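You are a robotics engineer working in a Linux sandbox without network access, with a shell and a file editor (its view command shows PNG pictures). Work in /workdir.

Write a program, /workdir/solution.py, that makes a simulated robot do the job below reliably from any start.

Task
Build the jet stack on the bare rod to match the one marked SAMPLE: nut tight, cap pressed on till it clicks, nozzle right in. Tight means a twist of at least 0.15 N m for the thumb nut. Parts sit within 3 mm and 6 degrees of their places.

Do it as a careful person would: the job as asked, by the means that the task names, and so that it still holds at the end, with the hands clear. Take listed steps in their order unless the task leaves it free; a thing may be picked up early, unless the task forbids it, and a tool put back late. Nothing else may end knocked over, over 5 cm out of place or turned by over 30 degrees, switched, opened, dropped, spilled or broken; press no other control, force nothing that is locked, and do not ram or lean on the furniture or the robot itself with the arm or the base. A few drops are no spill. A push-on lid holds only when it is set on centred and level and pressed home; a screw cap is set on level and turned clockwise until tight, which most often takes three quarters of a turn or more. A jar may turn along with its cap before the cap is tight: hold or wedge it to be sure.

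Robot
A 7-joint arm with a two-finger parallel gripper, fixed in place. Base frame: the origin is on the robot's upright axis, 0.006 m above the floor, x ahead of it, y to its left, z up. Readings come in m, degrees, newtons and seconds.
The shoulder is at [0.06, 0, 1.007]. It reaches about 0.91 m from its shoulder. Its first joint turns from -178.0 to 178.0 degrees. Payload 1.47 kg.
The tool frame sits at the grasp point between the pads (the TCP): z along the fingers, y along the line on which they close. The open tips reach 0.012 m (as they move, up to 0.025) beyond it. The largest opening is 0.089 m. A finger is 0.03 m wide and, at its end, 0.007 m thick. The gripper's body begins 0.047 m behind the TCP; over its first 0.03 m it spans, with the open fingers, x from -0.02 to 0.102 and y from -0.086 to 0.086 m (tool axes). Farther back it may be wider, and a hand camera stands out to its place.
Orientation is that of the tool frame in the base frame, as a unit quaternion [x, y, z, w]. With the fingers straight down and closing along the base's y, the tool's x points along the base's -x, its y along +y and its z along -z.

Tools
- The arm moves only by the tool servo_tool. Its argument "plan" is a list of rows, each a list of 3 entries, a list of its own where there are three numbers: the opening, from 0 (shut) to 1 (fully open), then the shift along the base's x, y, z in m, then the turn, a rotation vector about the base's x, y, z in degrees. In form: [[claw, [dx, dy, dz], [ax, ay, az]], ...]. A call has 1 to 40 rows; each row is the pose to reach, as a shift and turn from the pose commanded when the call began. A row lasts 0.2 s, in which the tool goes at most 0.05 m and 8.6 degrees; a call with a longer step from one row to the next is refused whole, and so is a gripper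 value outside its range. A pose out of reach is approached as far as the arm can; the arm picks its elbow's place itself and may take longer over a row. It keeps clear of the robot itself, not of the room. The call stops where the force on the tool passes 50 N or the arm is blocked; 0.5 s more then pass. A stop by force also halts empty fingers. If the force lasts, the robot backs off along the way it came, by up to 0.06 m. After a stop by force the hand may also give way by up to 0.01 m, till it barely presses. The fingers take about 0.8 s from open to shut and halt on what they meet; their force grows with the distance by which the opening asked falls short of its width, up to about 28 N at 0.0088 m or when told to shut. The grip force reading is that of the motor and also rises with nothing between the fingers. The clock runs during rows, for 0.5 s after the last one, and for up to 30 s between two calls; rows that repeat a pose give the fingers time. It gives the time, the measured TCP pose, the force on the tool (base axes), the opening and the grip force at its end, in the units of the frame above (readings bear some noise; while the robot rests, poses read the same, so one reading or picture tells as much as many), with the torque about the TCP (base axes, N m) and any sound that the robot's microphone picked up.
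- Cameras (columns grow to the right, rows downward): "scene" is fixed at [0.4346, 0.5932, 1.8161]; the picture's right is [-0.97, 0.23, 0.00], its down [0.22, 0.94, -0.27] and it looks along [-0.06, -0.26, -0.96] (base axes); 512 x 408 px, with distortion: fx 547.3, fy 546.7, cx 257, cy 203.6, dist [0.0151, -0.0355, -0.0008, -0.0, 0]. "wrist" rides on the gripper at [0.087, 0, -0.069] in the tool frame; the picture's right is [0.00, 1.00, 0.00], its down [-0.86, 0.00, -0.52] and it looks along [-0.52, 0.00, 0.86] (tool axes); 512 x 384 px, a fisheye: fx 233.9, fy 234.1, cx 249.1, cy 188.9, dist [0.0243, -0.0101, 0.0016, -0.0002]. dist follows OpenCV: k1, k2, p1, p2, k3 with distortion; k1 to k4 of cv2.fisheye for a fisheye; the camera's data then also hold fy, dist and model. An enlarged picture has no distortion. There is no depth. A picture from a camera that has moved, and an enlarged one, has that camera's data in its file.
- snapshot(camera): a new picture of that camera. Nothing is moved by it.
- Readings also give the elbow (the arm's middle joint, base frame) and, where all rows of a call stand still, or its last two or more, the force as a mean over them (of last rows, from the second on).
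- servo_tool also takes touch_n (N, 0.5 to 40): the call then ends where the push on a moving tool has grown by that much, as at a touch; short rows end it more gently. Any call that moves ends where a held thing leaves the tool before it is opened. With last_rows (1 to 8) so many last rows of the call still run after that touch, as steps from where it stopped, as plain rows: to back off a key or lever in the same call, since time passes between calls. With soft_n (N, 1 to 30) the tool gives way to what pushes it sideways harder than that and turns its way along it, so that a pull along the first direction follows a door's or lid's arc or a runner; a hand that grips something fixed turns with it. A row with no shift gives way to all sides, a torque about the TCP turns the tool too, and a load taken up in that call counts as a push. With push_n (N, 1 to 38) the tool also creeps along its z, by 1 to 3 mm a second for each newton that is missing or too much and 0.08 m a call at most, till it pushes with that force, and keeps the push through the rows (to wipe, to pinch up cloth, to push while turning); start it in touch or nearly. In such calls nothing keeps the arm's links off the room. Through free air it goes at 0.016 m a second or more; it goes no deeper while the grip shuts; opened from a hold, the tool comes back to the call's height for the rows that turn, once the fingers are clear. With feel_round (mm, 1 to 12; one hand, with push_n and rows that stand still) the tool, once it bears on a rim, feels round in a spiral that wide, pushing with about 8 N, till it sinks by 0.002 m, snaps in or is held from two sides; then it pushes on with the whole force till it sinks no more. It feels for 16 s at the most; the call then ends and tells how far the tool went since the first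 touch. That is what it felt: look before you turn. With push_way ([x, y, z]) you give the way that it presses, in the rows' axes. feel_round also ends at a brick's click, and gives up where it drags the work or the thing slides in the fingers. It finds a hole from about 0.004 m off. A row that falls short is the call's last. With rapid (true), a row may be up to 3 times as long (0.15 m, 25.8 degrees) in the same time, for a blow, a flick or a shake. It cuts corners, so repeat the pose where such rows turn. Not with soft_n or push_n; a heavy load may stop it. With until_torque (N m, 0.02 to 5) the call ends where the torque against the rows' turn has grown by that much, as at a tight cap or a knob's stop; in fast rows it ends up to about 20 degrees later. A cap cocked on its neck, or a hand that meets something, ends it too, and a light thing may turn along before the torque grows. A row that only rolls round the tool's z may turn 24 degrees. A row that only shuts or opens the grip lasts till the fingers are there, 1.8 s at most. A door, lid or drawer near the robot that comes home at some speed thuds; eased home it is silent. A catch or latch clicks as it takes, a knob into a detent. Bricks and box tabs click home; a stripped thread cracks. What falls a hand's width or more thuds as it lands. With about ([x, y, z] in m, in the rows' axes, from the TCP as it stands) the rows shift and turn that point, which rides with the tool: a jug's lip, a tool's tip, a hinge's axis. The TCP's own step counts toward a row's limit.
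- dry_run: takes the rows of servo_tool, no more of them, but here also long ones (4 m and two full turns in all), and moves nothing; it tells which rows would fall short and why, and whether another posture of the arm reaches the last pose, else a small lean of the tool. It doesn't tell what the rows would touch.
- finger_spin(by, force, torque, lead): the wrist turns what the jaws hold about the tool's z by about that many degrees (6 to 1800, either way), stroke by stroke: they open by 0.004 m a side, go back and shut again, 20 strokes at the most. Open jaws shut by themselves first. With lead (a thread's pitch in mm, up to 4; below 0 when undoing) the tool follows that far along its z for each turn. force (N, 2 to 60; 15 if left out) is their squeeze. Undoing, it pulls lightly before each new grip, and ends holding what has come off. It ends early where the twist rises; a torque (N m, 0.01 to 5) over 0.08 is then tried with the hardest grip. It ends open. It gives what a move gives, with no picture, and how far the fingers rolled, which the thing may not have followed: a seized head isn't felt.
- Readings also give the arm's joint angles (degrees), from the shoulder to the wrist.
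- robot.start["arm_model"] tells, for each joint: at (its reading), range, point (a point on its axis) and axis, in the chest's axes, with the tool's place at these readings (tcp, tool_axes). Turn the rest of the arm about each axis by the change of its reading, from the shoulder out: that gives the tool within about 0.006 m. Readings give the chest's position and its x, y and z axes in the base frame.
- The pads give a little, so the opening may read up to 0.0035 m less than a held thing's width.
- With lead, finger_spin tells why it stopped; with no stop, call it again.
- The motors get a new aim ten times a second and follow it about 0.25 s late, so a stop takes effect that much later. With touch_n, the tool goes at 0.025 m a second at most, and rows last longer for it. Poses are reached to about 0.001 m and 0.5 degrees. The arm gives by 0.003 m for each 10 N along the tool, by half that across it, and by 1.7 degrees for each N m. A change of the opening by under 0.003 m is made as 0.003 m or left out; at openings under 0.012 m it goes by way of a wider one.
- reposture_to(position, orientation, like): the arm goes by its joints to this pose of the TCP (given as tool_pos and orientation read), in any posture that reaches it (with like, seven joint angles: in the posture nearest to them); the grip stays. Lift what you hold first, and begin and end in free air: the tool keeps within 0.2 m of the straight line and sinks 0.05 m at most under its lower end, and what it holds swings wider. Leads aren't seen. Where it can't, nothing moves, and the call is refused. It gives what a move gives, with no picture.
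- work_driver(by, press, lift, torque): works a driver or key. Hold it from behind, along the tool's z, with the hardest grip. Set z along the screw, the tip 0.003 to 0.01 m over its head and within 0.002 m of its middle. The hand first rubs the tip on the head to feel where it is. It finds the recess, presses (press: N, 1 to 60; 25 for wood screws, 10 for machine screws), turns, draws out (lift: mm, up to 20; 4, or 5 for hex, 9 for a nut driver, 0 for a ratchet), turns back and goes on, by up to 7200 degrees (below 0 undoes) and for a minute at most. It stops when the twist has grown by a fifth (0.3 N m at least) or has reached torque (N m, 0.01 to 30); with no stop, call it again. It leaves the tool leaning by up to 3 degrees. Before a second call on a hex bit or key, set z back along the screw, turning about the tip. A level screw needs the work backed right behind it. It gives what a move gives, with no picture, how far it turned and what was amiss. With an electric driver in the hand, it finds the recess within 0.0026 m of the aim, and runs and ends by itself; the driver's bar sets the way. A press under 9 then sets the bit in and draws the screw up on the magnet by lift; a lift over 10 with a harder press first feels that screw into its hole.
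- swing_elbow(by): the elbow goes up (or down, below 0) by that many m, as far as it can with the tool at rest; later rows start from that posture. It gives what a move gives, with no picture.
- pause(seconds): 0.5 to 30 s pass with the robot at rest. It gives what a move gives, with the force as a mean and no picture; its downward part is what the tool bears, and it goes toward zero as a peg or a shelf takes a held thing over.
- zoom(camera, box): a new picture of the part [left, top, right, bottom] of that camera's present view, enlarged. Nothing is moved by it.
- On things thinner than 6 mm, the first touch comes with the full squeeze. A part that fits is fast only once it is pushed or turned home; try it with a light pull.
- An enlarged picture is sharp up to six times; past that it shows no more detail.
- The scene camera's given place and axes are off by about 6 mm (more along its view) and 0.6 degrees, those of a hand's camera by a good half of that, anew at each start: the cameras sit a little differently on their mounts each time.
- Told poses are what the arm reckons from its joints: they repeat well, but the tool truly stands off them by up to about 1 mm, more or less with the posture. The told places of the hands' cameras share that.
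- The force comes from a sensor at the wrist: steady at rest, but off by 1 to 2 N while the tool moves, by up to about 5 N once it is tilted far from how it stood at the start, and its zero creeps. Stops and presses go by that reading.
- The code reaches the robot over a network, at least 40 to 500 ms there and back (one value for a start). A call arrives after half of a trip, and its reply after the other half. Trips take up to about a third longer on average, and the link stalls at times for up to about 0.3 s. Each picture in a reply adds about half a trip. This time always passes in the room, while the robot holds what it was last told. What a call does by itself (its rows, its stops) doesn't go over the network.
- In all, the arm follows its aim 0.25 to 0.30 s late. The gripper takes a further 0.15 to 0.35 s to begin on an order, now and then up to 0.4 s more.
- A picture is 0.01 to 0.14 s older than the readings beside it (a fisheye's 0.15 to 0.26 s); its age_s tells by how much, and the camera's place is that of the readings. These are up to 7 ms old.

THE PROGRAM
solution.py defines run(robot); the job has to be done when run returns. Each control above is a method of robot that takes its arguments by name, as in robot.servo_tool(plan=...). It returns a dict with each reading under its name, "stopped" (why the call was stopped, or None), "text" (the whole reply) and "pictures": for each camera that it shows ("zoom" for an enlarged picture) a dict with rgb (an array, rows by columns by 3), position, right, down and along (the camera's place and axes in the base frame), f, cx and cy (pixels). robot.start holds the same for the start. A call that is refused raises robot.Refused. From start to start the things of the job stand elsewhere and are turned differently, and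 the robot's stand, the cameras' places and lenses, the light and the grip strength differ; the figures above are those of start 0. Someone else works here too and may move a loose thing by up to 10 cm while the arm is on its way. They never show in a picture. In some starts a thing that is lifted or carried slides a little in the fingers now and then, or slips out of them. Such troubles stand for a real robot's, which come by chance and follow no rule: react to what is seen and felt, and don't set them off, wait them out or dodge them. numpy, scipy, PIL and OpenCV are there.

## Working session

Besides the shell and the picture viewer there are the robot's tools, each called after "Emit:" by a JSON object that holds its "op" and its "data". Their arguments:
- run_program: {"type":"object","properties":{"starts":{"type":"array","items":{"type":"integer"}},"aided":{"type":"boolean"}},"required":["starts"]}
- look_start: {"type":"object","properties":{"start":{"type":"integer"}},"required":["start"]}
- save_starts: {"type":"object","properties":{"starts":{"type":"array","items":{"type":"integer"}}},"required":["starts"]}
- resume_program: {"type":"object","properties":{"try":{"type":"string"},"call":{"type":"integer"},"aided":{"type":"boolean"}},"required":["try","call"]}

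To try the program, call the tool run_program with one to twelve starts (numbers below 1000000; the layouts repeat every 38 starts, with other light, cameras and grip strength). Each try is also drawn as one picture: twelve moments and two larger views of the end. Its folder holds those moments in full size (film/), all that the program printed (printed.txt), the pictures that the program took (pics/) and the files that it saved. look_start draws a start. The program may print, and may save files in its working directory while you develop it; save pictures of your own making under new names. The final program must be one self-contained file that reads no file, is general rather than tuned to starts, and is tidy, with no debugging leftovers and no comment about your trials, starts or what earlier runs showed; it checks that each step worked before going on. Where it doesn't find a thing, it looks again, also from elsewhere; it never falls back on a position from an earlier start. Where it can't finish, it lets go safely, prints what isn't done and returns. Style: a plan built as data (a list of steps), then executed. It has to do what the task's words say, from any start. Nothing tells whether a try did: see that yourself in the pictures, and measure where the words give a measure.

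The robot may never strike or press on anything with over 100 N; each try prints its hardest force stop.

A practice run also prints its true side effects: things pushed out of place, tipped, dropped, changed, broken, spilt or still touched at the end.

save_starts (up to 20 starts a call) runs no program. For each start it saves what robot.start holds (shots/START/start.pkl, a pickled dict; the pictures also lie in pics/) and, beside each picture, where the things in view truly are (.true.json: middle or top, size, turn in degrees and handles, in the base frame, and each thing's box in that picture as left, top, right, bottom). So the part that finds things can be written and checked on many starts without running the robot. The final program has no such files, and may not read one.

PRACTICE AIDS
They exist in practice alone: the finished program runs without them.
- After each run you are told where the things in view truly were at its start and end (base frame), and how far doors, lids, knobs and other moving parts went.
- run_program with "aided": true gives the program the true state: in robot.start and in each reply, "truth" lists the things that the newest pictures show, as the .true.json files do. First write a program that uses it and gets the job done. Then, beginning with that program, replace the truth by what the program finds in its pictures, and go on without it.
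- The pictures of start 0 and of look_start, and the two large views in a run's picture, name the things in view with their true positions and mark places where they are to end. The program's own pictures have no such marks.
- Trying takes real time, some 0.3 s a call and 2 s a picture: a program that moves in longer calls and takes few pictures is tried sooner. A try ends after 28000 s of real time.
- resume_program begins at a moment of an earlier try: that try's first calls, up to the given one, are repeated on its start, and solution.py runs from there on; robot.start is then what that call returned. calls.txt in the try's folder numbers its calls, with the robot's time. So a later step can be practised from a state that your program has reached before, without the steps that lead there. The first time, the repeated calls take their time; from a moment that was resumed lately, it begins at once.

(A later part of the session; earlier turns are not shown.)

```bash
cd /workdir && cat src/60_look.py src/65_grasp.py
```

```text
# ---------------------------------------------------------------- looking

class Eyes:
    """Takes pictures with the hand camera."""

    def __init__(self, arm):
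        self.arm = arm
        self.lens = View(arm.reading["pictures"]["wrist"])
        self.mount, self.count = arm.pose.inv @ self.lens.told, 1
        self.correction = Pose()

    def take(self, name, control, **arguments):
        self.arm.rest()
        reply = getattr(self.arm.robot, control)(camera="wrist", **arguments)
        view, width = View(reply["pictures"][name], self.correction), self.arm.width
        self.count += 1
        self.mount = self.mount.nudged(self.mount.twist_to(self.arm.read_pose().inv @ view.told) / self.count)
        view.tool = view.told @ self.mount.inv
        note("   track", self.arm.pose.twist_to(view.tool) * (1e3, 1e3, 1e3, 57.3, 57.3, 57.3))
        self.arm.pose = view.tool
        view.screens.append(lambda points: behind_hand(view.tool, width, view.pose.p, points))
        return view

    def wide(self):
        return self.take("wrist", "snapshot")

    def close(self, point, radius):
        """An enlarged picture of all that lies within radius of point."""
        camera = self.arm.pose @ self.mount @ self.correction
        disc = swing(Z, point - camera.p)[:, :2].T * radius
        pixels = self.lens.project(point + np.vstack([disc, -disc]), camera)
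        half = int(np.clip(np.linalg.norm(pixels - pixels.mean(0), axis=1).max(), 42, self.lens.size.min() / 2))
        centre = np.clip(pixels.mean(0), half, self.lens.size - half).astype(int)
        return self.take("zoom", "zoom", box=np.r_[centre - half, centre + half].tolist())

    def viewpoint(self, point, yaw, tilt, elevation, distance):
        """The tool pose from which the camera looks toward yaw and down on point."""
        axes = hand_axes(yaw, tilt)
        return Pose(point - turn(Z, yaw) @ turn(Y, elevation) @ X * distance - axes @ self.mount.p, axes)


class Scout:
    """Finds out where everything is."""
    USUAL_BENCH_HEIGHT = 0.75

    def __init__(self, robot):
        self.arm = Arm(robot)
        self.eyes = Eyes(self.arm)
        self.room, self.mapped = None, False
        self.handled = set()    # the parts that may no longer rest as they were laid out
        self.hint = None        # where the last of them was left

    def look_at(self, point, yaw, tilt, elevation, distance, yaw_cost=1.0):
        """Brings the camera to about that viewpoint."""
        room, skin = self.room, hand_points(self.arm.opening)
        ways = [Way(abs(aside) / 60 * yaw_cost + lower / 20,
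                    [self.eyes.viewpoint(point, yaw + aside, tilt + lower / 2, elevation - lower, distance)])
                for aside in range(-180, 180, 15) for lower in (0, 15, 30) if elevation - lower > 10]
        posts = room.posts()
        for way in self.arm.ranked(ways):
            if (room.hand_gap(way.poses[0](skin), posts) > 0.025 and room.arm_gaps(way.postures, posts).min() > 0.02
                    and self.arm.travel(room, way)):
                return
        raise Trouble("the camera cannot get there")

    def find_stands(self):
        """Maps the stands and the wall from high up, turning the hand if they are not in view."""
        for by in (0, 30, -60, 90, -120):
            try:
                if by:
                    self.arm.glide(Pose(self.arm.pose.p, turn(Z, by) @ self.arm.pose.R))
                view = self.eyes.wide()
                stand, sample = spot_stands(view, self.USUAL_BENCH_HEIGHT)
                facing_robot = Pose(stand, turn(Z, heading(stand) - 90))
                stand = fit_stand(self.eyes.close(stand + Z * 0.08, 0.14), STAND, facing_robot, 0.04,
                                  range(-60, 61, 4), np.arange(-50, 51, 5) * MM)
                sample = view.lift(view.project(sample), stand.p)
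                sample = fit_stand(self.eyes.close(sample + Z * 0.08, 0.14), assembly(PARTS), Pose(sample, stand.R),
                                   0.05, (0,), (0,))
                stand = upright(stand)
                sample = upright(Pose(view.lift(view.project(sample.p), stand.p), sample.R))
                self.room = Room(self.arm.chain, stand, sample, *bench_edges([view], stand))
                return
            except Trouble as trouble:
                print(f"Looking again: {trouble}")
        raise Trouble("the stands were not found")

    def measure_stands(self):
        """Sights the bare stand from several sides, which also tells how the camera sits on its mount."""
        room, sightings = self.room, []
        centre = room.stand(Z * 0.085)
        for aside, tilt, elevation in ((-80, 30, 25), (-70, 0, 70), (-30, 15, 40), (30, 0, 55), (70, 0, 70), (80, 30, 25)):
            try:
                self.look_at(centre, heading(room.back) + aside, tilt, elevation, 0.27)
                view = self.eyes.close(centre, 0.115)
                sightings.append((view, fit_stand(view, STAND, room.stand, 0.025, (0,), np.arange(-20, 21, 2) * MM)))
            except Trouble as trouble:
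                print(f"One sighting is left out: {trouble}")
        if len(sightings) < 4:
            raise Trouble("the stand was not seen from enough sides")
        stand, correction, unexplained = calibrate(sightings, STAND)
        note("calib", stand.p * 1e3, heading(stand.R[:, 0]), correction.p * 1e3, rotvec(correction.R), unexplained)
        if unexplained > 1.5:
            raise Trouble("the sightings of the stand disagree")
        self.eyes.correction = correction
        room.stand, room.sample = stand, stand @ room.stand.inv @ room.sample
        note("room", (room.stand.inv @ room.sample).p * 1e3, rotvec((room.stand.inv @ room.sample).R), room.front, room.wall)

    def look(self, point, radius, without=()):
        """An enlarged picture that knows what the things on the map hide, except for those in without."""
        room, view = self.room, self.eyes.close(point, radius)
        posts = room.posts((STAND, *without))
        view.screens.append(lambda points: behind_posts(posts, view.pose.p, points, 0))
        if STAND not in without:
            view.screen(assembly([part for part in room.built if part not in without]), room.stand)
        return view

    def scan(self, spot, reach):
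        """Puts the parts round spot on the map."""
        room = self.room
        for place in blobs(self.eyes.wide(), room, spot, reach):
            if room.gap_to_posts(place[None], room.posts()) < 4 * MM:
                continue
            view = self.look(place + Z * 0.012, 0.055)
            choices = [(part, lean) for part in PARTS if part not in room.built for lean in part.leans]
            likely = [(part, lean) for part, lean in choices if lean == part.leans[0] or part in self.handled]
            match, pose, part = identify(view, place, likely)
            if match < 0.55 and self.handled:
                match, pose, part = identify(view, place, [choice for choice in choices if choice not in likely])
            note("scan", room.stand.inv(place) * 1e3, part and part.name, match, pose and angle(pose.axis, Z))
            if match > 0.55:
                room.add(part, pose + Z * (room.level - lowest(part, pose)))

    def survey(self, wanted):
        """Looks over the bench, from more and more places, till the wanted parts are on the map."""
        room = self.room
        spots = [(x, -0.02, 0) for x in (0, 0.3, -0.3)]
        spots += [(x, y, 0) for y in (0.11, -0.13) for x in (-0.09, 0.09, -0.26, 0.27, -0.44, 0.45)]
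        for spot in [self.hint] * (self.hint is not None) + list(room.stand(spots)):
            if all(part in room.loose for part in wanted):
                return
            try:
                self.look_at(spot, heading(room.back), 0, 72, 0.39, yaw_cost=0.3)
                self.scan(spot, 0.27)
            except Trouble as trouble:
                print(f"One view of the bench is left out: {trouble}")

    def find_on_stand(self, part):
        """A part's pose if it is on the rod or in the port."""
        seat = self.room.stand @ seat_of(part)
        for aside in (20, 60) if part is NOZZLE else (40, -40):
            self.look_at(middle(part, seat), heading(self.room.back) + aside, 15, 45, 0.24)
            view = self.look(middle(part, seat) + seat.axis * 0.01, part.size + 0.03, without=(part,))
            match, pose = fit_seated(view, part, seat, np.arange(0, 31, 6) * MM)
            note("on stand", part.name, match, seat.inv(pose.p) * 1e3, angle(pose.axis, seat.axis))
            if match > 0.5:
                return pose
        return None

    def locate(self, part):
        """Makes sure that a part is on the map, and all the others too if the map is out of date."""
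        room = self.room
        if not self.mapped:
            room.loose.clear()
        if part in self.handled and part not in room.loose and apart(self.hint, room.stand.p) < 0.1:
            pose = self.find_on_stand(part)
            if pose:
                room.loose[part] = pose
        self.survey([other for other in PARTS if other is part or not (self.mapped or other in room.built)])
        self.mapped = True
        if part not in room.loose:
            raise Trouble(f"the {part.name} is not to be seen")


# ---------------------------------------------------------------- choosing a grasp

PAD = 15 * MM           # half the width of a finger
SQUEEZE = 9 * MM        # how much less than a part's width the jaws are told to open
PLAY = 8 * MM           # how much more than its width they open to take it or let it go
LEAST_GAP = 0.2 * MM    # the room round the hand below which it does not even feel its way


@dataclass
class Hold:
    """A part between the fingers."""
    part: Part
    pose: Pose          # in the tool frame
    width: float
    tilt: float         # of the hand as it takes the part
    square: bool        # whether the pads bear on its sides; any other hold only serves to move it
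    cost: float

    @property
    def askew(self):
        """Whether this is the nozzle with an edge on top, where the sample has a flat."""
        return self.part is NOZZLE and 8 < heading(self.pose.inv.axis) % 60 < 52

    def tilt_for(self, lean):
        """The hand's tilt at which the part leans by so much, away from the camera."""
        return (heading(self.pose.axis[::-2]) - lean) % 360 - 180


def pinch_lines(part, axis):
    """Where the pads can bear on a resting part, as lines (from, to, the width there, the lowest the tips may go)."""
    if not np.isclose(axis[1], 0):
        face = X * min(part.section[part.section[:, 1] == end, 0].max() for end in (0, part.height))
        width = np.abs(axis[:2]) @ (2 * part.radius, part.height)
        return [(Z * part.height / 2 - face, Z * part.height / 2 + face, width, 0)]
    return [(Z * start, Z * end, 2 * radius, start * upper)
            for upper, (start, end, radius) in enumerate(part.bands[:2 if axis[2] == 1 else 1])]


def pinches(part, axes, tilt):
    """The holds that a hand with that tilt, looking along x, can get on a part that rests with those axes."""
    pose, hand = resting(part, 0 * Z, axes), hand_axes(0, tilt)
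    for start, end, width, floor in pinch_lines(part, pose.axis):
        line = pose(np.linspace(start, end, 24))
        aim, tip = line[line[:, 2] > line[:, 2].max() - 16 * MM].mean(0), finger_reach(width - 2 * MM)
        for aside in np.linspace(-11, 11, 13) * MM:
            corner = aim[2] - aside * hand[2, 0] - PAD * abs(hand[2, 0])
            deepest = (corner - floor - 1.2 * MM) / -hand[2, 2]
            for depth in {min(deepest, 8 * MM), min(deepest, 3 * MM)}:
                tool = Pose(aim - hand @ (aside, 0, tip - depth), hand)
                x, _, z = tool.inv(line).T
                covered = ((np.abs(x) < PAD - MM) & (z < tip)).mean() * np.linalg.norm(end - start)
                if covered > 1.4 * MM:
                    cost = (8 * MM / covered + 0.4 * (aside / PAD) ** 2 - depth / 0.03 + abs(tilt) / 60
                            + 0.5 * (tilt < 0) + 2 * (floor > 0) + 12 * abs(pose.axis[0] * pose.axis[1]))
                    yield Hold(part, tool.inv @ pose, width, tilt, np.isclose(pose.axis[1], 0), cost)


def seat_poses(hold):
    """The tool poses, in the stand's frame, that have a held part on its seat."""
    spins = [-heading(hold.pose.inv.axis)] if hold.part is NOZZLE else range(0, 360, 10)
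    return [seat_of(hold.part) @ Pose(R=turn(Z, spin)) @ hold.pose.inv for spin in spins]


def suits(room, hold, leeway=0.0):
    """Whether a part that is held so can be brought all the way to its seat, in sight of the camera."""
    if not hold.square or not -12 < hold.tilt_for(-90 if hold.part is NOZZLE else 0) < 48:
        return False
    tool, posts = seat_poses(hold)[0] + seat_of(hold.part).axis * leeway, room.stand_posts(Pose(), room.built)
    return (min(room.gap_to_posts(tool(HAND_BODY), posts), tool(HAND_BODY)[:, 2].min()) > 7 * MM - leeway
            and room.gap_to_posts(tool(hand_points(hold.width)), posts) > 0.2 * MM)


def landing(hold):
    """The best way to put a held part down, as (cost, the hand's tilt, the height to let go at).
    A part that cannot be stood up in one go is set on its lower edge, or laid on its side."""
    if not hold.square:
        return 5, hold.tilt, 0
    part, skin, ways = hold.part, hand_points(hold.width), [(np.inf, 0, 0)]
    steady, on_edge = part.leans, 0.7 * heading((part.height / 2, part.radius))
    if part.kind == "skirt":
        steady, on_edge = (0, 180), 84
    leans = [(lean, abs(lean) / 12) for lean in range(-84, 85, 6) if abs(lean) <= on_edge and 0 in steady]
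    leans += [(side * lean, ((lean - steady[0]) / 40) ** 2) for lean in steady for side in (-1, 1)]
    leans += [(lean + 180, cost) for lean, cost in leans if part.kind == "tube"]
    for lean, cost in leans:
        tilt = hold.tilt_for(lean)
        if -80 < tilt < 46:
            tool = Pose(R=hand_axes(0, tilt))
            hand = min(tool(skin)[:, 2].min() - 0.5 * MM, tool(HAND_BODY)[:, 2].min() - 7 * MM)
            drop = max(lowest(part, tool @ hold.pose) - hand, 0)
            if drop <= 6 * MM * (lean % 90 == 0):
                ways.append((cost + drop / (3 * MM) + (tilt / 70) ** 2, tilt, drop))
    return min(ways)


def swivel(hold, tool, steps):
    """Tool poses that lower a skirt from its edge onto its base. It swivels between the fingers as they go upright."""
    pose, part = tool @ hold.pose, hold.part
    hinge, lean, tilt = unit(np.cross(pose.axis, Z)), angle(pose.axis, Z), angle(tool.axis, -Z)
    if part.kind != "skirt" or not 33 < lean < 90:
        return []
    edge, pinch = pose.p + np.cross(pose.axis, hinge) * part.radius, pose(Z * part.bands[0, :2].mean())
    return [Pose(edge + turn(hinge, share * (lean - 20)) @ (pinch - edge), turn(hinge, -share * tilt)) @ (tool + -pinch)
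            for share in np.linspace(0, 1, steps)]


def useful_holds(room, part, axes):
    """Holds that suit the part's seat, and dearer ones that only serve to put it down in a better way."""
    for tilt in (0, 8, 16, 20, 23, 29, 33, 36, 39, 42, -8, -16, -25, -35, -45, -52, -59, -66):
        holds = list(pinches(part, axes, tilt))
        for hold in holds:
            hold.cost += 0 if suits(room, hold) else 10 + landing(hold)[0]
        for rank, hold in enumerate(cheapest(holds)):
            hold.cost += 3 * bool(rank)
            yield hold


def roomy(arm, room, ways, skin, without=()):
    """Those of ways that leave room for the hand and that the arm can follow, the best first."""
    def crowding(gap):
        return 12 * MM / gap - 0.3 + 16 * (gap < 5 * MM) if gap > LEAST_GAP else np.inf

    posts = room.posts(without)
    for way in ways:
        for pose in way.poses[::-1]:
            if way.gap > LEAST_GAP:
                way.gap = min(way.gap, room.hand_gap(pose(skin), posts), pose(HAND_BODY)[:, 2].min() - room.level)
    ways = arm.ranked([way for way in ways if way.gap > LEAST_GAP])
    for way in ways:
        way.cost += crowding(min(way.gap, room.arm_gaps(way.postures, posts).min()))
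    return cheapest(ways)


def plan_grasps(arm, room, part):
    """Ways from above a part down to a grasp, the best first."""
    pose, ways = room.loose[part], []
    lean, on_rod = angle(pose.axis, Z), apart(pose.p, room.stand.p) < part.radius
    if abs(lean - 90) > 70:
        choices = [(hold, range(0, 360, 5)) for hold in useful_holds(room, part, turn(Y, 180 * (lean > 90)))]
    else:
        pose = Pose(pose.p, turn(Z, heading(pose.axis)) @ turn(Y, lean))
        yaws = [0, 180, 90, 270, *(heading(pose.axis) - heading(room.back) + np.arange(0, 360, 30))]
        choices = [(hold, [0]) for yaw in (yaws if abs(lean - 90) < 10 else yaws[:2])
                   for hold in useful_holds(room, part, turn(Z, yaw) @ turn(Y, lean))]
    lift = Z * (room.level + ROD_TOP + 0.016 - lowest(part, pose) if on_rod else TALLEST + 0.016)
    for hold, spins in sorted(choices, key=lambda choice: choice[0].cost):
        if (ways and ways[0].cost < hold.cost) or (on_rod and not suits(room, hold)):
            break
        skin = hand_points(hold.width + PLAY)
        tools = [pose @ Pose(R=turn(Z, spin)) @ hold.pose.inv for spin in spins]
        new = [Way(hold.cost, [tool + lift, tool], hold) for tool in tools if tool(skin)[:, 2].min() > room.level]
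        ways = cheapest(ways + roomy(arm, room, new, skin, (part, STAND) if on_rod else (part,)))
    return ways


def confinement(room, spot, posts):
    """How hard it is for the hand to get at a part at spot."""
    y, gaps = room.stand.inv(spot)[1], apart(posts[:, :3], spot) - posts[:, 3]
    rooms = np.r_[(room.wall - y) / 3, (y - room.front) / 2, gaps.min(), gaps[posts[:, 2] > room.level + 0.1].min() / 4]
    return (0.03 / np.maximum(rooms, 2 * MM)).sum() + ((apart(spot, room.chain.shoulder) - 0.52) / 0.15) ** 2


def plan_landings(arm, room, hold):
    """Ways to put a held part down at an open spot, the best first."""
    cost, tilt, drop = landing(hold)
    if not np.isfinite(cost):
        return []
    posts, ways, up = room.posts(), [], Z * (TALLEST + 0.016)
    spots = ground(room.stand, (-0.4, 0.45), (room.front + 0.07, room.wall - 0.1), 0.03).reshape(-1, 3)
    costs = np.array([confinement(room, spot, posts) + apart(spot, arm.pose.p) / 0.2 for spot in spots])
    for index, yaw in product(costs.argsort()[:25], range(0, 360, 20)):
        spot = spots[index]
        pose = resting(hold.part, spot + Z * drop, hand_axes(yaw, tilt) @ hold.pose.R)
        tools = swivel(hold, pose @ hold.pose.inv, 3) or [pose @ hold.pose.inv]
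        handy = room.stand.R[:, 0] if hold.part is NOZZLE else flat(spot - room.chain.shoulder)
        askew = angle(pose.axis, handy) * (abs(pose.axis[2]) < 0.1)
        ways.append(Way(costs[index] + askew / 60, [tools[0] + up, *tools, tools[-1] + up]))
    return roomy(arm, room, ways, np.vstack([hand_points(hold.width + PLAY), hold.pose(hull(hold.part))]))
```

Emit:
{"op": "run_program", "data": {"starts": [14,15,16,17,18,20,21,22,23,24,25], "aided": true}}

```text
start 14: the program ran to its end; ended at 789 s after 352 calls; force stops 0; side effects: none; picture: runs/027_start14/film.png
truly, at the start (base frame, m): splash ring middle [0.445, 0.404, 0.739], turned 167.0 degrees; widest chimney middle [0.697, 0.395, 0.75], turned -82.0 degrees; widest skirt middle [0.588, 0.106, 0.744], turned 146.0 degrees; wide chimney middle [0.715, 0.302, 0.748], turned 95.0 degrees; wide skirt middle [0.461, 0.221, 0.744], turned -58.0 degrees; narrow chimney middle [0.616, 0.218, 0.747], turned 162.0 degrees; narrow skirt middle [0.771, 0.068, 0.744], turned -132.0 degrees; narrowest chimney middle [0.527, 0.196, 0.746], turned -37.0 degrees; narrowest skirt middle [0.318, 0.424, 0.741], turned 141.0 degrees; ejector nozzle middle [0.663, 0.176, 0.742], turned -35.0 degrees; thumb nut middle [0.69, 0.108, 0.741], turned 126.0 degrees; cold cap middle [0.751, 0.154, 0.741], turned -53.0 degrees
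truly, at the end (base frame, m): splash ring middle [0.572, 0.312, 0.769], turned 5.0 degrees; widest chimney middle [0.572, 0.312, 0.78], turned -54.0 degrees; widest skirt middle [0.573, 0.312, 0.797], turned 134.0 degrees; wide chimney middle [0.573, 0.311, 0.815], turned 117.0 degrees; wide skirt middle [0.573, 0.312, 0.83], turned -75.0 degrees; narrow chimney middle [0.573, 0.312, 0.847], turned 155.0 degrees; narrow skirt middle [0.573, 0.312, 0.861], turned -89.0 degrees; narrowest chimney middle [0.573, 0.312, 0.877], turned 21.0 degrees; narrowest skirt middle [0.573, 0.312, 0.887], turned 84.0 degrees; ejector nozzle middle [0.606, 0.267, 0.751], turned 151.0 degrees; cold cap middle [0.572, 0.312, 0.917], turned -21.0 degrees
The stack is built: nut tight, cap clicked on, nozzle right in.

start 15: the program ran to its end; ended at 840 s after 416 calls; force stops 0; side effects: none; picture: runs/027_start15/film.png
truly, at the start (base frame, m): splash ring middle [0.22, 0.306, 0.752], turned 103.0 degrees; widest chimney middle [0.208, 0.476, 0.763], turned -108.0 degrees; widest skirt middle [0.367, 0.215, 0.757], turned -149.0 degrees; wide chimney middle [0.523, 0.4, 0.761], turned 65.0 degrees; wide skirt middle [0.051, 0.392, 0.757], turned -163.0 degrees; narrow chimney middle [0.304, 0.261, 0.76], turned 148.0 degrees; narrow skirt middle [0.341, 0.387, 0.757], turned -145.0 degrees; narrowest chimney middle [0.527, 0.31, 0.759], turned -81.0 degrees; narrowest skirt middle [0.477, 0.268, 0.754], turned -57.0 degrees; ejector nozzle middle [0.6, 0.297, 0.755], turned -50.0 degrees; thumb nut middle [0.648, 0.18, 0.753], turned -73.0 degrees; cold cap middle [0.548, 0.105, 0.754], turned -158.0 degrees
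truly, at the end (base frame, m): splash ring middle [0.418, 0.316, 0.782], turned -22.0 degrees; widest chimney middle [0.417, 0.316, 0.793], turned -140.0 degrees; widest skirt middle [0.418, 0.316, 0.81], turned -163.0 degrees; wide chimney middle [0.418, 0.316, 0.828], turned 78.0 degrees; wide skirt middle [0.418, 0.316, 0.843], turned 135.0 degrees; narrow chimney middle [0.418, 0.316, 0.86], turned 165.0 degrees; narrow skirt middle [0.418, 0.316, 0.874], turned -163.0 degrees; narrowest chimney middle [0.418, 0.316, 0.89], turned -74.0 degrees; narrowest skirt middle [0.418, 0.316, 0.9], turned -55.0 degrees; ejector nozzle middle [0.465, 0.285, 0.764], turned 119.0 degrees; cold cap middle [0.417, 0.316, 0.93], turned -126.0 degrees
Could not put the splash ring in its place: the splash ring is not in the fingers
The stack is built: nut tight, cap clicked on, nozzle right in.

start 16: the program ran to its end; ended at 748 s after 338 calls; force stops 0; side effects: none; picture: runs/027_start16/film.png
truly, at the start (base frame, m): splash ring middle [0.276, 0.414, 0.74], turned -83.0 degrees; widest chimney middle [0.31, 0.544, 0.751], turned 153.0 degrees; widest skirt middle [0.624, 0.317, 0.745], turned 52.0 degrees; wide chimney middle [0.764, 0.212, 0.749], turned 2.0 degrees; wide skirt middle [0.313, 0.313, 0.745], turned -89.0 degrees; narrow chimney middle [0.482, 0.428, 0.748], turned -33.0 degrees; narrow skirt middle [0.571, 0.096, 0.745], turned -112.0 degrees; narrowest chimney middle [0.545, 0.418, 0.747], turned 29.0 degrees; narrowest skirt middle [0.558, 0.356, 0.742], turned -16.0 degrees; ejector nozzle middle [0.487, 0.241, 0.743], turned -62.0 degrees; thumb nut middle [0.472, 0.06, 0.741], turned 120.0 degrees; cold cap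 middle [0.626, 0.15, 0.742], turned -55.0 degrees
truly, at the end (base frame, m): splash ring middle [0.448, 0.331, 0.77], turned -106.0 degrees; widest chimney middle [0.448, 0.331, 0.781], turned 90.0 degrees; widest skirt middle [0.448, 0.331, 0.798], turned 83.0 degrees; wide chimney middle [0.448, 0.331, 0.816], turned 59.0 degrees; wide skirt middle [0.448, 0.331, 0.831], turned -112.0 degrees; narrow chimney middle [0.448, 0.331, 0.848], turned -41.0 degrees; narrow skirt middle [0.448, 0.331, 0.862], turned -74.0 degrees; narrowest chimney middle [0.448, 0.331, 0.878], turned 32.0 degrees; narrowest skirt middle [0.448, 0.331, 0.888], turned -3.0 degrees; ejector nozzle middle [0.489, 0.293, 0.752], turned 125.0 degrees; cold cap middle [0.447, 0.331, 0.918], turned -23.0 degrees
The stack is built: nut tight, cap clicked on, nozzle right in.

start 17: the program ran to its end; ended at 991 s after 401 calls; force stops 0; side effects: none; picture: runs/027_start17/film.png
truly, at the start (base frame, m): splash ring middle [0.308, 0.38, 0.749], turned -4.0 degrees; widest chimney middle [0.621, 0.438, 0.76], turned -58.0 degrees; widest skirt middle [0.726, 0.159, 0.754], turned -158.0 degrees; wide chimney middle [0.528, 0.238, 0.758], turned -61.0 degrees; wide skirt middle [0.181, 0.449, 0.754], turned -104.0 degrees; narrow chimney middle [0.228, 0.5, 0.757], turned 35.0 degrees; narrow skirt middle [0.622, 0.119, 0.754], turned -3.0 degrees; narrowest chimney middle [0.478, 0.467, 0.756], turned 97.0 degrees; narrowest skirt middle [0.588, 0.333, 0.751], turned 105.0 degrees; ejector nozzle middle [0.644, 0.358, 0.752], turned -37.0 degrees; thumb nut middle [0.671, 0.032, 0.751], turned 96.0 degrees; cold cap middle [0.579, 0.204, 0.751], turned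 -115.0 degrees
truly, at the end (base frame, m): splash ring middle [0.48, 0.358, 0.779], turned 1.0 degrees; widest chimney middle [0.48, 0.358, 0.79], turned -23.0 degrees; widest skirt middle [0.48, 0.358, 0.807], turned -103.0 degrees; wide chimney middle [0.481, 0.358, 0.825], turned -66.0 degrees; wide skirt middle [0.48, 0.357, 0.84], turned -169.0 degrees; narrow chimney middle [0.481, 0.358, 0.857], turned -4.0 degrees; narrow skirt middle [0.48, 0.358, 0.871], turned 27.0 degrees; narrowest chimney middle [0.48, 0.357, 0.887], turned 87.0 degrees; narrowest skirt middle [0.48, 0.357, 0.897], turned 110.0 degrees; ejector nozzle middle [0.523, 0.321, 0.761], turned 163.0 degrees; cold cap middle [0.48, 0.357, 0.927], turned -105.0 degrees
Could not put the thumb nut in its place: the thumb nut is not in the fingers
The stack is built: nut tight, cap clicked on, nozzle right in.

start 18: the program ran to its end; ended at 1138 s after 514 calls; force stops 0; side effects: none; picture: runs/027_start18/film.png
truly, at the start (base frame, m): splash ring middle [0.168, 0.671, 0.753], turned 100.0 degrees; widest chimney middle [0.246, 0.534, 0.764], turned 97.0 degrees; widest skirt middle [0.329, 0.317, 0.758], turned 176.0 degrees; wide chimney middle [0.619, 0.377, 0.762], turned 168.0 degrees; wide skirt middle [0.054, 0.591, 0.758], turned 81.0 degrees; narrow chimney middle [0.31, 0.485, 0.761], turned -120.0 degrees; narrow skirt middle [0.452, 0.214, 0.758], turned -71.0 degrees; narrowest chimney middle [0.684, 0.088, 0.76], turned 3.0 degrees; narrowest skirt middle [0.287, 0.429, 0.755], turned 103.0 degrees; ejector nozzle middle [0.543, 0.325, 0.756], turned -59.0 degrees; thumb nut middle [0.575, 0.141, 0.754], turned 54.0 degrees; cold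 cap middle [0.533, 0.495, 0.755], turned -166.0 degrees
truly, at the end (base frame, m): splash ring middle [0.406, 0.439, 0.783], turned -118.0 degrees; widest chimney middle [0.405, 0.438, 0.794], turned 82.0 degrees; widest skirt middle [0.405, 0.438, 0.811], turned 144.0 degrees; wide chimney middle [0.405, 0.439, 0.829], turned 174.0 degrees; wide skirt middle [0.405, 0.438, 0.844], turned 28.0 degrees; narrow chimney middle [0.405, 0.439, 0.861], turned -122.0 degrees; narrow skirt middle [0.406, 0.438, 0.874], turned 156.0 degrees; narrowest chimney middle [0.405, 0.439, 0.89], turned 56.0 degrees; narrowest skirt middle [0.406, 0.438, 0.9], turned 95.0 degrees; ejector nozzle middle [0.45, 0.403, 0.765], turned 148.0 degrees; cold cap middle [0.405, 0.438, 0.931], turned -153.0 degrees
Could not put the widest chimney in its place: the widest chimney is not where it was
Could not put the wide chimney in its place: stopped in row 5: the held thing left the tool
Could not put the narrow skirt in its place: stopped in row 6: the held thing left the tool
Could not put the narrowest skirt in its place: the hand met something
The stack is built: nut tight, cap clicked on, nozzle right in.

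start 20: the program ran to its end; ended at 1004 s after 394 calls; force stops 0; side effects: none; picture: runs/027_start20/film.png
truly, at the start (base frame, m): splash ring middle [0.342, 0.591, 0.754], turned 7.0 degrees; widest chimney middle [0.233, 0.379, 0.765], turned 15.0 degrees; widest skirt middle [0.633, 0.263, 0.759], turned 151.0 degrees; wide chimney middle [0.531, 0.04, 0.763], turned 7.0 degrees; wide skirt middle [0.29, 0.22, 0.759], turned -128.0 degrees; narrow chimney middle [0.361, 0.234, 0.762], turned 82.0 degrees; narrow skirt middle [0.587, -0.084, 0.759], turned 154.0 degrees; narrowest chimney middle [0.649, -0.171, 0.761], turned 20.0 degrees; narrowest skirt middle [0.398, 0.363, 0.756], turned 173.0 degrees; ejector nozzle middle [0.659, 0.181, 0.757], turned -85.0 degrees; thumb nut middle [0.543, -0.027, 0.756], turned -121.0 degrees; cold cap middle [0.703, -0.054, 0.756], turned 100.0 degrees
truly, at the end (base frame, m): splash ring middle [0.519, 0.219, 0.784], turned -53.0 degrees; widest chimney middle [0.518, 0.218, 0.795], turned -14.0 degrees; widest skirt middle [0.518, 0.219, 0.812], turned 167.0 degrees; wide chimney middle [0.518, 0.218, 0.83], turned 22.0 degrees; wide skirt middle [0.517, 0.218, 0.845], turned 119.0 degrees; narrow chimney middle [0.518, 0.218, 0.862], turned 96.0 degrees; narrow skirt middle [0.518, 0.218, 0.876], turned -171.0 degrees; narrowest chimney middle [0.518, 0.218, 0.892], turned 71.0 degrees; narrowest skirt middle [0.518, 0.218, 0.902], turned 143.0 degrees; ejector nozzle middle [0.55, 0.172, 0.766], turned 123.0 degrees; cold cap middle [0.518, 0.218, 0.932], turned 124.0 degrees
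Could not put the widest chimney in its place: the widest chimney is not where it was
Could not put the wide skirt in its place: stopped in row 6: the held thing left the tool
The stack is built: nut tight, cap clicked on, nozzle right in.

start 21: the program ran to its end; ended at 867 s after 432 calls; force stops 0; side effects: none; picture: runs/027_start21/film.png
truly, at the start (base frame, m): splash ring middle [0.583, 0.43, 0.741], turned 112.0 degrees; widest chimney middle [0.515, 0.323, 0.752], turned 153.0 degrees; widest skirt middle [0.623, -0.305, 0.746], turned 4.0 degrees; wide chimney middle [0.499, 0.189, 0.75], turned -72.0 degrees; wide skirt middle [0.721, 0.051, 0.746], turned 2.0 degrees; narrow chimney middle [0.495, -0.014, 0.749], turned -179.0 degrees; narrow skirt middle [0.651, -0.207, 0.746], turned 6.0 degrees; narrowest chimney middle [0.565, 0.197, 0.748], turned 39.0 degrees; narrowest skirt middle [0.574, 0.281, 0.743], turned 136.0 degrees; ejector nozzle middle [0.656, -0.038, 0.744], turned -90.0 degrees; thumb nut middle [0.328, -0.236, 0.742], turned -17.0 degrees; cold cap middle [0.521, -0.161, 0.743], turned -66.0 degrees
truly, at the end (base frame, m): splash ring middle [0.589, 0.1, 0.771], turned 38.0 degrees; widest chimney middle [0.589, 0.1, 0.782], turned 128.0 degrees; widest skirt middle [0.589, 0.1, 0.799], turned 70.0 degrees; wide chimney middle [0.589, 0.099, 0.817], turned -93.0 degrees; wide skirt middle [0.589, 0.1, 0.832], turned -3.0 degrees; narrow chimney middle [0.589, 0.1, 0.849], turned -160.0 degrees; narrow skirt middle [0.589, 0.1, 0.863], turned 54.0 degrees; narrowest chimney middle [0.589, 0.1, 0.879], turned 24.0 degrees; narrowest skirt middle [0.589, 0.1, 0.889], turned 116.0 degrees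; ejector nozzle middle [0.574, 0.045, 0.753], turned 48.0 degrees; cold cap middle [0.589, 0.099, 0.919], turned -27.0 degrees
Could not put the splash ring in its place: stopped in row 4: the held thing left the tool
Could not put the wide skirt in its place: the arm fell short
One view of the bench is left out: the arm fell short
The stack is built: nut tight, cap clicked on, nozzle right in.

start 22: the program ran to its end; ended at 1021 s after 469 calls; force stops 0; side effects: none; picture: runs/027_start22/film.png
truly, at the start (base frame, m): splash ring middle [0.152, 0.647, 0.753], turned -5.0 degrees; widest chimney middle [0.321, 0.566, 0.764], turned 158.0 degrees; widest skirt middle [0.35, 0.413, 0.758], turned 139.0 degrees; wide chimney middle [0.549, 0.19, 0.762], turned -141.0 degrees; wide skirt middle [0.249, 0.448, 0.758], turned 158.0 degrees; narrow chimney middle [0.422, 0.517, 0.761], turned -55.0 degrees; narrow skirt middle [0.418, 0.287, 0.758], turned -46.0 degrees; narrowest chimney middle [0.66, 0.058, 0.76], turned 138.0 degrees; narrowest skirt middle [0.584, 0.539, 0.755], turned 54.0 degrees; ejector nozzle middle [0.628, 0.355, 0.756], turned -19.0 degrees; thumb nut middle [0.618, 0.038, 0.755], turned 8.0 degrees; cold cap middle [0.596, 0.297, 0.755], turned -42.0 degrees
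truly, at the end (base frame, m): splash ring middle [0.506, 0.436, 0.783], turned -49.0 degrees; widest chimney middle [0.506, 0.436, 0.794], turned 136.0 degrees; widest skirt middle [0.506, 0.436, 0.811], turned 111.0 degrees; wide chimney middle [0.507, 0.436, 0.829], turned -139.0 degrees; wide skirt middle [0.507, 0.436, 0.844], turned 109.0 degrees; narrow chimney middle [0.507, 0.436, 0.861], turned -54.0 degrees; narrow skirt middle [0.507, 0.436, 0.875], turned -94.0 degrees; narrowest chimney middle [0.506, 0.436, 0.891], turned 175.0 degrees; narrowest skirt middle [0.506, 0.436, 0.901], turned 41.0 degrees; ejector nozzle middle [0.544, 0.393, 0.766], turned 147.0 degrees; cold cap middle [0.506, 0.436, 0.931], turned -157.0 degrees
Could not put the splash ring in its place: the splash ring is not in the fingers
Could not put the cold cap in its place: stopped in row 6: the held thing left the tool
The stack is built: nut tight, cap clicked on, nozzle right in.

start 23: the program ran to its end; ended at 868 s after 389 calls; force stops 0; side effects: none; picture: runs/027_start23/film.png
truly, at the start (base frame, m): splash ring middle [0.037, 0.492, 0.735], turned 71.0 degrees; widest chimney middle [0.126, 0.458, 0.746], turned -1.0 degrees; widest skirt middle [0.391, 0.238, 0.74], turned 117.0 degrees; wide chimney middle [0.502, 0.238, 0.744], turned 95.0 degrees; wide skirt middle [0.218, 0.369, 0.74], turned 147.0 degrees; narrow chimney middle [0.26, 0.271, 0.743], turned -157.0 degrees; narrow skirt middle [0.595, 0.23, 0.74], turned 141.0 degrees; narrowest chimney middle [0.557, 0.265, 0.742], turned -165.0 degrees; narrowest skirt middle [0.375, 0.486, 0.737], turned -21.0 degrees; ejector nozzle middle [0.553, 0.351, 0.738],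 turned -66.0 degrees; thumb nut middle [0.437, 0.149, 0.737], turned -98.0 degrees; cold cap middle [0.621, 0.115, 0.737], turned 119.0 degrees
truly, at the end (base frame, m): splash ring middle [0.349, 0.376, 0.765], turned 32.0 degrees; widest chimney middle [0.349, 0.376, 0.776], turned 10.0 degrees; widest skirt middle [0.349, 0.376, 0.793], turned 138.0 degrees; wide chimney middle [0.349, 0.376, 0.811], turned 71.0 degrees; wide skirt middle [0.349, 0.376, 0.826], turned 174.0 degrees; narrow chimney middle [0.349, 0.377, 0.843], turned -130.0 degrees; narrow skirt middle [0.349, 0.376, 0.857], turned 178.0 degrees; narrowest chimney middle [0.349, 0.377, 0.873], turned -144.0 degrees; narrowest skirt middle [0.349, 0.376, 0.883], turned -25.0 degrees; ejector nozzle middle [0.393, 0.341, 0.748], turned 153.0 degrees; cold cap middle [0.349, 0.376, 0.913], turned 155.0 degrees
Could not put the narrow chimney in its place: stopped in row 5: the held thing left the tool
Could not put the narrowest skirt in its place: the hand met something on its way
The stack is built: nut tight, cap clicked on, nozzle right in.

start 24: the program ran to its end; ended at 857 s after 363 calls; force stops 0; side effects: none; picture: runs/027_start24/film.png
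truly, at the start (base frame, m): splash ring middle [0.265, 0.562, 0.746], turned -42.0 degrees; widest chimney middle [0.194, 0.51, 0.757], turned -50.0 degrees; widest skirt middle [0.63, -0.036, 0.751], turned -145.0 degrees; wide chimney middle [0.337, 0.196, 0.755], turned -119.0 degrees; wide skirt middle [0.386, 0.051, 0.751], turned 62.0 degrees; narrow chimney middle [0.177, 0.396, 0.754], turned -175.0 degrees; narrow skirt middle [0.689, 0.043, 0.751], turned 88.0 degrees; narrowest chimney middle [0.375, 0.358, 0.753], turned 164.0 degrees; narrowest skirt middle [0.257, 0.259, 0.748], turned 85.0 degrees; ejector nozzle middle [0.559, 0.066, 0.749], turned -22.0 degrees; thumb nut middle [0.486, -0.054, 0.748], turned -114.0 degrees; cold cap middle [0.472, 0.042, 0.748], turned -155.0 degrees
truly, at the end (base frame, m): splash ring middle [0.45, 0.221, 0.776], turned -82.0 degrees; widest chimney middle [0.451, 0.221, 0.787], turned -110.0 degrees; widest skirt middle [0.451, 0.221, 0.804], turned -107.0 degrees; wide chimney middle [0.451, 0.222, 0.822], turned -108.0 degrees; wide skirt middle [0.451, 0.222, 0.837], turned 142.0 degrees; narrow chimney middle [0.451, 0.222, 0.854], turned 150.0 degrees; narrow skirt middle [0.451, 0.222, 0.868], turned 128.0 degrees; narrowest chimney middle [0.451, 0.222, 0.884], turned 148.0 degrees; narrowest skirt middle [0.451, 0.221, 0.894], turned 110.0 degrees; ejector nozzle middle [0.483, 0.175, 0.758], turned 130.0 degrees; cold cap middle [0.451, 0.221, 0.924], turned -131.0 degrees
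Could not put the widest skirt in its place: the hand met something
The stack is built: nut tight, cap clicked on, nozzle right in.

start 25: the program ran to its end; ended at 1211 s after 496 calls; force stops 0; side effects: none; picture: runs/027_start25/film.png
truly, at the start (base frame, m): splash ring middle [0.331, 0.372, 0.753], turned -172.0 degrees; widest chimney middle [0.569, 0.349, 0.764], turned -48.0 degrees; widest skirt middle [0.705, 0.098, 0.758], turned 153.0 degrees; wide chimney middle [0.608, 0.0, 0.762], turned 153.0 degrees; wide skirt middle [0.246, 0.423, 0.758], turned -110.0 degrees; narrow chimney middle [0.401, 0.252, 0.761], turned -147.0 degrees; narrow skirt middle [0.502, 0.15, 0.758], turned -150.0 degrees; narrowest chimney middle [0.731, -0.053, 0.76], turned -170.0 degrees; narrowest skirt middle [0.31, 0.245, 0.755], turned -3.0 degrees; ejector nozzle middle [0.679, 0.219, 0.756], turned -79.0 degrees; thumb nut middle [0.795, -0.09, 0.754], turned -171.0 degrees; cold cap middle [0.628, 0.068, 0.755], turned -6.0 degrees
truly, at the end (base frame, m): splash ring middle [0.517, 0.259, 0.783], turned -164.0 degrees; widest chimney middle [0.517, 0.26, 0.794], turned 144.0 degrees; widest skirt middle [0.517, 0.26, 0.811], turned 156.0 degrees; wide chimney middle [0.517, 0.26, 0.829], turned -170.0 degrees; wide skirt middle [0.517, 0.26, 0.844], turned -137.0 degrees; narrow chimney middle [0.517, 0.26, 0.861], turned -130.0 degrees; narrow skirt middle [0.517, 0.26, 0.874], turned -138.0 degrees; narrowest chimney middle [0.517, 0.26, 0.89], turned 154.0 degrees; narrowest skirt middle [0.517, 0.26, 0.9], turned -52.0 degrees; ejector nozzle middle [0.554, 0.217, 0.765], turned 121.0 degrees; cold cap middle [0.517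, 0.26, 0.931], turned 17.0 degrees
Could not put the widest skirt in its place: stopped in row 4: the held thing left the tool
Could not put the wide skirt in its place: the wide skirt is not where it was
Could not put the narrowest chimney in its place: stopped in row 7: the held thing left the tool
Could not put the thumb nut in its place: the hand met something
Could not put the cold cap in its place: stopped in row 5: the held thing left the tool
The stack is built: nut tight, cap clicked on, nozzle right in.
```

```bash
cd /workdir && cat dev/lg; for r in 18 24 25; do echo "== $r"; grep -n -B14 -A3 "hand met something" runs/027_start$r/log.txt | cut -c1-200; done
```

```text
#!/bin/bash
# lg RUN [from-regex] : short log
cat /workdir/runs/$1/log.txt | sed -n "/${2:-.}/,\$p" | grep -v -e track -e ' pause ' -e ' zoom ' -e ' snapshot ' | sed -e "s/servo_tool//" -e "s/'//g" -e 's/ J \[[^]]*\]//' -e 's/ M \[[^]]*\]//' -e 's/  */ /g' | cut -c1-${W:-220}
== 18
665-   track [ 0.09 -0.63 -0.13  0.03 -0.26 -0.02]
666-seated narrowest chimney 0.8185 [-0.18  0.29  0.47] 0.701
667-STEP put the narrowest skirt in its place
668-MARK 338 338
669-  #339 servo_tool {'rows': 10, 'd': [-118.4, -8.7, -150.8]} t 690.5 p [287.1 430.2 820.9] F [-0.6  0.6  0.5] M [-0.08 -0.13  0.  ] w 37.8 0.0 J [ 53  16  10 123  -4  42  95]  
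670-begin get at the narrowest skirt 1.2341 0.0231 0.0
671-  #340 pause {'seconds': 0.5} t 691.7 p [287.4 430.2 821.3] F [-0.7  0.6  0.5] M [-0.07 -0.13  0.  ] w 37.8 0.0 J [ 53  16  10 123  -4  42  95]  
672-  #341 zoom {'box': [200, 140, 296, 236]}
673-   track [ 0.26  0.49  0.67 -0.41  0.12 -0.06]
674-pick narrowest skirt 0.894 [-0.04 -1.34  0.31] lean 0.0
675-  #342 servo_tool {'rows': 1, 'd': [-0.3, -1.8, 0.0]} t 693.2 p [287.1 429.6 821.2] F [-0.7  0.9  0.5] M [-0.12 -0.13  0.  ] w 37.8 0.0 J [ 53  15  10 124  -4  41  95]  
676-  #343 servo_tool {'touch_n': 3.0, 'rows': 13, 'd': [0.0, 0.0, -48.7]} t 697.2 p [287.  428.7 771.9] F [-0.6  0.7  0.9] M [-0.09 -0.12  0.01] w 37.8 0.0 J [ 53  22   9 125  -6  34  96]  STOP stopp
677-  #344 pause {'seconds': 0.5} t 698.4 p [287.  428.7 771.9] F [-0.8  0.6  0.9] M [-0.08 -0.13  0.01] w 37.8 0.0 J [ 53  22   9 125  -6  34  96]  
678-  #345 servo_tool {'rows': 7, 'd': [0.3, 1.8, 49.4]} t 700.7 p [287.3 430.2 821.3] F [-0.6  0.7  0.5] M [-0.09 -0.12  0.01] w 37.8 0.1 J [ 53  16  10 124  -4  42  95]  
679:PRINT Could not put the narrowest skirt in its place: the hand met something
680-  #346 pause {'seconds': 0.5} t 701.9 p [287.2 430.2 820.9] F [-0.7  0.5  0.4] M [-0.07 -0.14  0.01] w 37.8 0.1 J [ 53  16  10 124  -4  42  95]  
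681-STEP put the narrowest skirt in its place
682-MARK 346 346
== 24
180-   track [-1.28 -0.11 -0.33  0.05 -0.07  0.07]
181-seated splash ring 0.7702 [ 0.43 -0.92 -0.19] 0.299
182-STEP put the widest skirt in its place
183-MARK 86 86
184-  #87 servo_tool {'rows': 19, 'd': [214.4, -277.3, -28.4]} t 176.9 p [630.5 -32.3 816.5] F [-0.3  0.6 -0.6] M [-0.11 -0.04  0.01] w 67.3 0.0 J [ 33  35 -28 106 -33  47 -66]  
185-begin get at the widest skirt 2.9831 0.0125 39.0
186-  #88 pause {'seconds': 0.5} t 178.2 p [630.2 -31.9 816.6] F [-0.1  0.7 -0.6] M [-0.12 -0.02  0.  ] w 67.3 0.0 J [ 33  35 -28 106 -33  47 -66]  
187-  #89 zoom {'box': [166, 63, 332, 229]}
188-   track [ 0.88 -0.12  0.54  0.19 -0.27  0.02]
189-pick widest skirt 0.859 [-0.33 -0.36 -0.19] lean 0.0
190-  #90 servo_tool {'rows': 1, 'd': [-1.2, -0.2, 0.0]} t 179.7 p [628.7 -31.5 816.5] F [-0.4  0.4 -0.8] M [-0.12 -0.05  0.02] w 67.3 0.0 J [ 33  35 -28 106 -33  47 -67]  
191-  #91 servo_tool {'touch_n': 3.0, 'rows': 13, 'd': [0.0, 0.0, -48.5]} t 182.4 p [628.7 -32.3 776.7] F [-0.2  0.8 -0.3] M [-0.16 -0.02  0.  ] w 67.3 0.2 J [ 32  40 -27 106 -33  44 -64]  STOP stoppe
192-  #92 pause {'seconds': 0.5} t 183.7 p [628.9 -32.2 777. ] F [-0.1  0.7 -0.6] M [-0.13 -0.03  0.  ] w 67.3 0.1 J [ 32  40 -27 106 -33  43 -64]  
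193-  #93 servo_tool {'rows': 5, 'd': [1.2, 0.2, 39.9]} t 185.5 p [629.7 -31.4 817. ] F [-0.1  0.9 -0.5] M [-0.15 -0.02 -0.01] w 67.3 0.0 J [ 33  34 -27 106 -34  47 -66]  
194:PRINT Could not put the widest skirt in its place: the hand met something
195-  #94 pause {'seconds': 0.5} t 186.8 p [629.7 -31.8 817. ] F [-0.1  0.8 -0.6] M [-0.15 -0.02  0.  ] w 67.3 0.0 J [ 33  34 -28 106 -34  47 -66]  
196-STEP put the widest skirt in its place
197-MARK 94 94
== 25
672-   track [-0.38 -0.53 -0.57 -0.   -0.15 -0.02]
673-seated narrowest skirt 0.8239 [-0.31  0.23 -0.54] 0.1952
674-STEP put the thumb nut in its place
675-MARK 352 352
676-  #353 servo_tool {'rows': 23, 'd': [268.1, -346.7, -149.8]} t 788.9 p [797.2 -87.4 825.7] F [-0.9  0.4 -0.7] M [-0.04 -0.12 -0.05] w 30.0 0.0 J [  6  52 -21  74  39  40 134]  
677-begin get at the thumb nut 1.4738 0.04 23.0
678-  #354 pause {'seconds': 0.5} t 790.3 p [797.3 -87.7 825.7] F [-0.7  0.6 -0.8] M [-0.06 -0.09 -0.05] w 30.0 0.1 J [  6  52 -21  74  39  40 134]  
679-  #355 zoom {'box': [195, 109, 289, 203]}
680-   track [ 0.62  0.58  1.04  0.11 -0.38 -0.06]
681-pick thumb nut 0.5492 [-0.11 -0.57  0.07] lean 0.0
682-  #356 servo_tool {'rows': 1, 'd': [-0.7, -1.1, 0.0]} t 792.2 p [796.3 -89.1 825.7] F [-0.9  0.7 -1.1] M [-0.06 -0.14 -0.06] w 30.0 0.0 J [  6  52 -21  73  39  41 134]  
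683-  #357 servo_tool {'touch_n': 3.0, 'rows': 14, 'd': [0.0, 0.0, -49.0]} t 796.6 p [796.3 -88.8 776.7] F [-1.   0.7  0.2] M [-0.09 -0.07 -0.06] w 30.0 0.1 J [  4  56 -19  73  41  36 132]  STOP stopp
684-  #358 pause {'seconds': 0.5} t 798.0 p [796.3 -88.8 776.7] F [-0.7  0.5  0. ] M [-0.06 -0.06 -0.04] w 30.0 0.0 J [  4  56 -19  73  41  36 132]  
685-  #359 servo_tool {'rows': 7, 'd': [0.7, 1.1, 49.4]} t 800.4 p [796.7 -87.4 826.1] F [-0.3  0.6 -1.5] M [-0.05 -0.08 -0.05] w 30.0 0.0 J [  6  52 -21  74  39  40 134]  
686:PRINT Could not put the thumb nut in its place: the hand met something
687-  #360 pause {'seconds': 0.5} t 801.8 p [796.6 -87.6 825.7] F [-0.6  0.5 -1. ] M [-0.04 -0.09 -0.04] w 30.0 0.0 J [  6  52 -21  74  39  40 134]  
688-STEP put the thumb nut in its place
689-MARK 360 360
```

```bash
cd /workdir && grep "#343 " runs/027_start18/log.txt | cut -c150-; grep "#91 " runs/027_start24/log.txt | cut -c150-; grep "#357 " runs/027_start25/log.txt | cut -c150-; sed -n 197,260p runs/027_start24/log.txt | grep -v -e scan -e track -e zoom -e pause| cut -c1-210; echo; cat dev/tr.py; python dev/tr.py 027_start24 'widest skirt' 85 135
```

```text
0.0 J [ 53  22   9 125  -6  34  96]  STOP stopped in row 13: TOUCH
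.2 J [ 32  40 -27 106 -33  44 -64]  STOP stopped in row 10: TOUCH
0.1 J [  4  56 -19  73  41  36 132]  STOP stopped in row 14: TOUCH
MARK 94 94
  #95 servo_tool {'rows': 14, 'd': [-213.1, 258.8, 225.5]} t 190.4 p [ 416.2  227.  1042.2] F [ 0.1  0.2 -0.2] M [-0.04  0.03  0.  ] w 67.3 0.1 J [  37  -11   -4  116   -1   75 -137]  
  #97 snapshot {}
      ? wide chimney 0 0.763
      ? narrow skirt 0 0.4034
      ? narrowest chimney 0 0.7552
      ? cold cap 0 0.8763
      ? ejector nozzle 90 0.3527
      ? wide skirt 0 0.8443
      ? narrow chimney 0 0.4397
      ? ejector nozzle 90 0.8414
      ? narrowest skirt 0 0.8568
      ? widest skirt 0 0.8204
      ? wide chimney 0 0.4218
      ? narrowest skirt 0 0.4793
  #105 servo_tool {'rows': 2, 'd': [-16.0, -11.5, -0.1]} t 207.0 p [ 400.6  215.8 1042.1] F [ 0.2  0.3 -0.1] M [-0.03  0.04  0.01] w 67.3 0.0 J [  37  -15   -4  120   -1   75 -137]  
  #107 snapshot {}
      ? thumb nut 0 0.8627
  #109 servo_tool {'rows': 21, 'd': [108.0, -107.5, 6.1]} t 215.8 p [ 508.7  107.3 1048.3] F [ 0.2  0.3 -0.2] M [-0.05  0.04 -0.01] w 67.3 0.0 J [ 17  -3  -4 107   0  76  -2]  
  #110 servo_tool {'rows': 21, 'd': [67.3, -155.9, -5.5]} t 220.8 p [ 576.7  -47.6 1042.6] F [ 0.   0.1 -0.1] M [-0.03  0.    0.  ] w 67.3 0.0 J [  8   8 -14  95   2  77 131]  
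  #111 servo_tool {'rows': 2, 'd': [1.8, -8.4, -0.5]} t 222.0 p [ 577.6  -56.6 1042.6] F [ 0.   0.  -0.1] M [-0.02  0.01  0.  ] w 67.3 0.0 J [  8   8 -15  95   2  77 138]  
  #113 snapshot {}
      ? narrow skirt 0 0.7339
      ? narrowest chimney 0 0.4246
  #115 servo_tool {'rows': 21, 'd': [-76.5, 234.6, -2.0]} t 231.0 p [ 501.2  178.3 1041.1] F [-0.1  0.1 -0.2] M [-0.02 -0.01  0.  ] w 67.3 0.0 J [ 18  -1   3 105   1  75  11]  
  #116 servo_tool {'rows': 21, 'd': [-167.6, 152.6, -7.1]} t 236.0 p [ 333.1  331.2 1033.4] F [ 0.1  0.2 -0.1] M [-0.03  0.02 -0.01] w 67.3 0.0 J [  42  -10    8  116    2   74 -118]  
  #117 servo_tool {'rows': 9, 'd': [-98.9, 105.6, 8.6]} t 238.6 p [ 234.2  436.6 1042.3] F [ 0.   0.3 -0.3] M [-0.05  0.    0.  ] w 67.3 0.0 J [  52   -2   16  106    0   75 -147]  
  #119 snapshot {}

"""tr.py RUN part [from to]: truth per call"""
import pickle,sys,numpy as np
from scipy.spatial.transform import Rotation as R
rec=pickle.load(open(f'/workdir/runs/{sys.argv[1]}/rec.pkl','rb')); a,b=(map(int,sys.argv[3:5]) if len(sys.argv)>3 else (0,len(rec))); last=None
for i,r in list(enumerate(rec))[a:b]:
    if isinstance(r[2],dict):
        t=[t for t in r[2].get('truth') or [] if t['name']==sys.argv[2]]
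        k=t and (t[0]['centre'],t[0]['tilt'])
        if k and k!=last: print(i,r[0],r[2].get('t'),*k,t[0]['foot_top_z'],'w',r[2].get('width'),'tool',r[2].get('tool_pos'),'orientation' in r[2] and R.from_quat(r[2]['orientation']).as_matrix()[:,2].round(2)); last=k
85 pause 170.9 [0.63, -0.036, 0.751] 0 [0.741, 0.761] w 0.0673 tool [0.415, 0.2456, 0.8447] [ 0.51 -0.36 -0.78]
91 servo_tool 182.4 [0.569, -0.029, 0.751] 0 [0.741, 0.761] w 0.0673 tool [0.6287, -0.0323, 0.7767] [ 0.11 -0.62 -0.78]
126 servo_tool 257.4 [0.568, -0.029, 0.751] 0 [0.741, 0.761] w 0.0588 tool [0.5683, -0.0251, 0.7682] [-0.06 -0.63 -0.77]
127 servo_tool 259.0 [0.568, -0.029, 0.799] 0 [0.789, 0.809] w 0.0588 tool [0.5683, -0.025, 0.8163] [-0.05 -0.63 -0.78]
130 servo_tool 264.2 [0.451, 0.222, 0.95] 0 [0.94, 0.96] w 0.0588 tool [0.4484, 0.2255, 0.9673] [ 0.36 -0.52 -0.77]
131 pause 265.5 [0.451, 0.222, 0.951] 0 [0.94, 0.961] w 0.0588 tool [0.4484, 0.2255, 0.9676] [ 0.36 -0.52 -0.77]
133 zoom None [0.451, 0.222, 0.95] 0 [0.94, 0.961] w None tool None False
134 servo_tool 267.7 [0.451, 0.221, 0.951] 0 [0.941, 0.961] w 0.0588 tool [0.4482, 0.2239, 0.968] [ 0.36 -0.52 -0.78]
```

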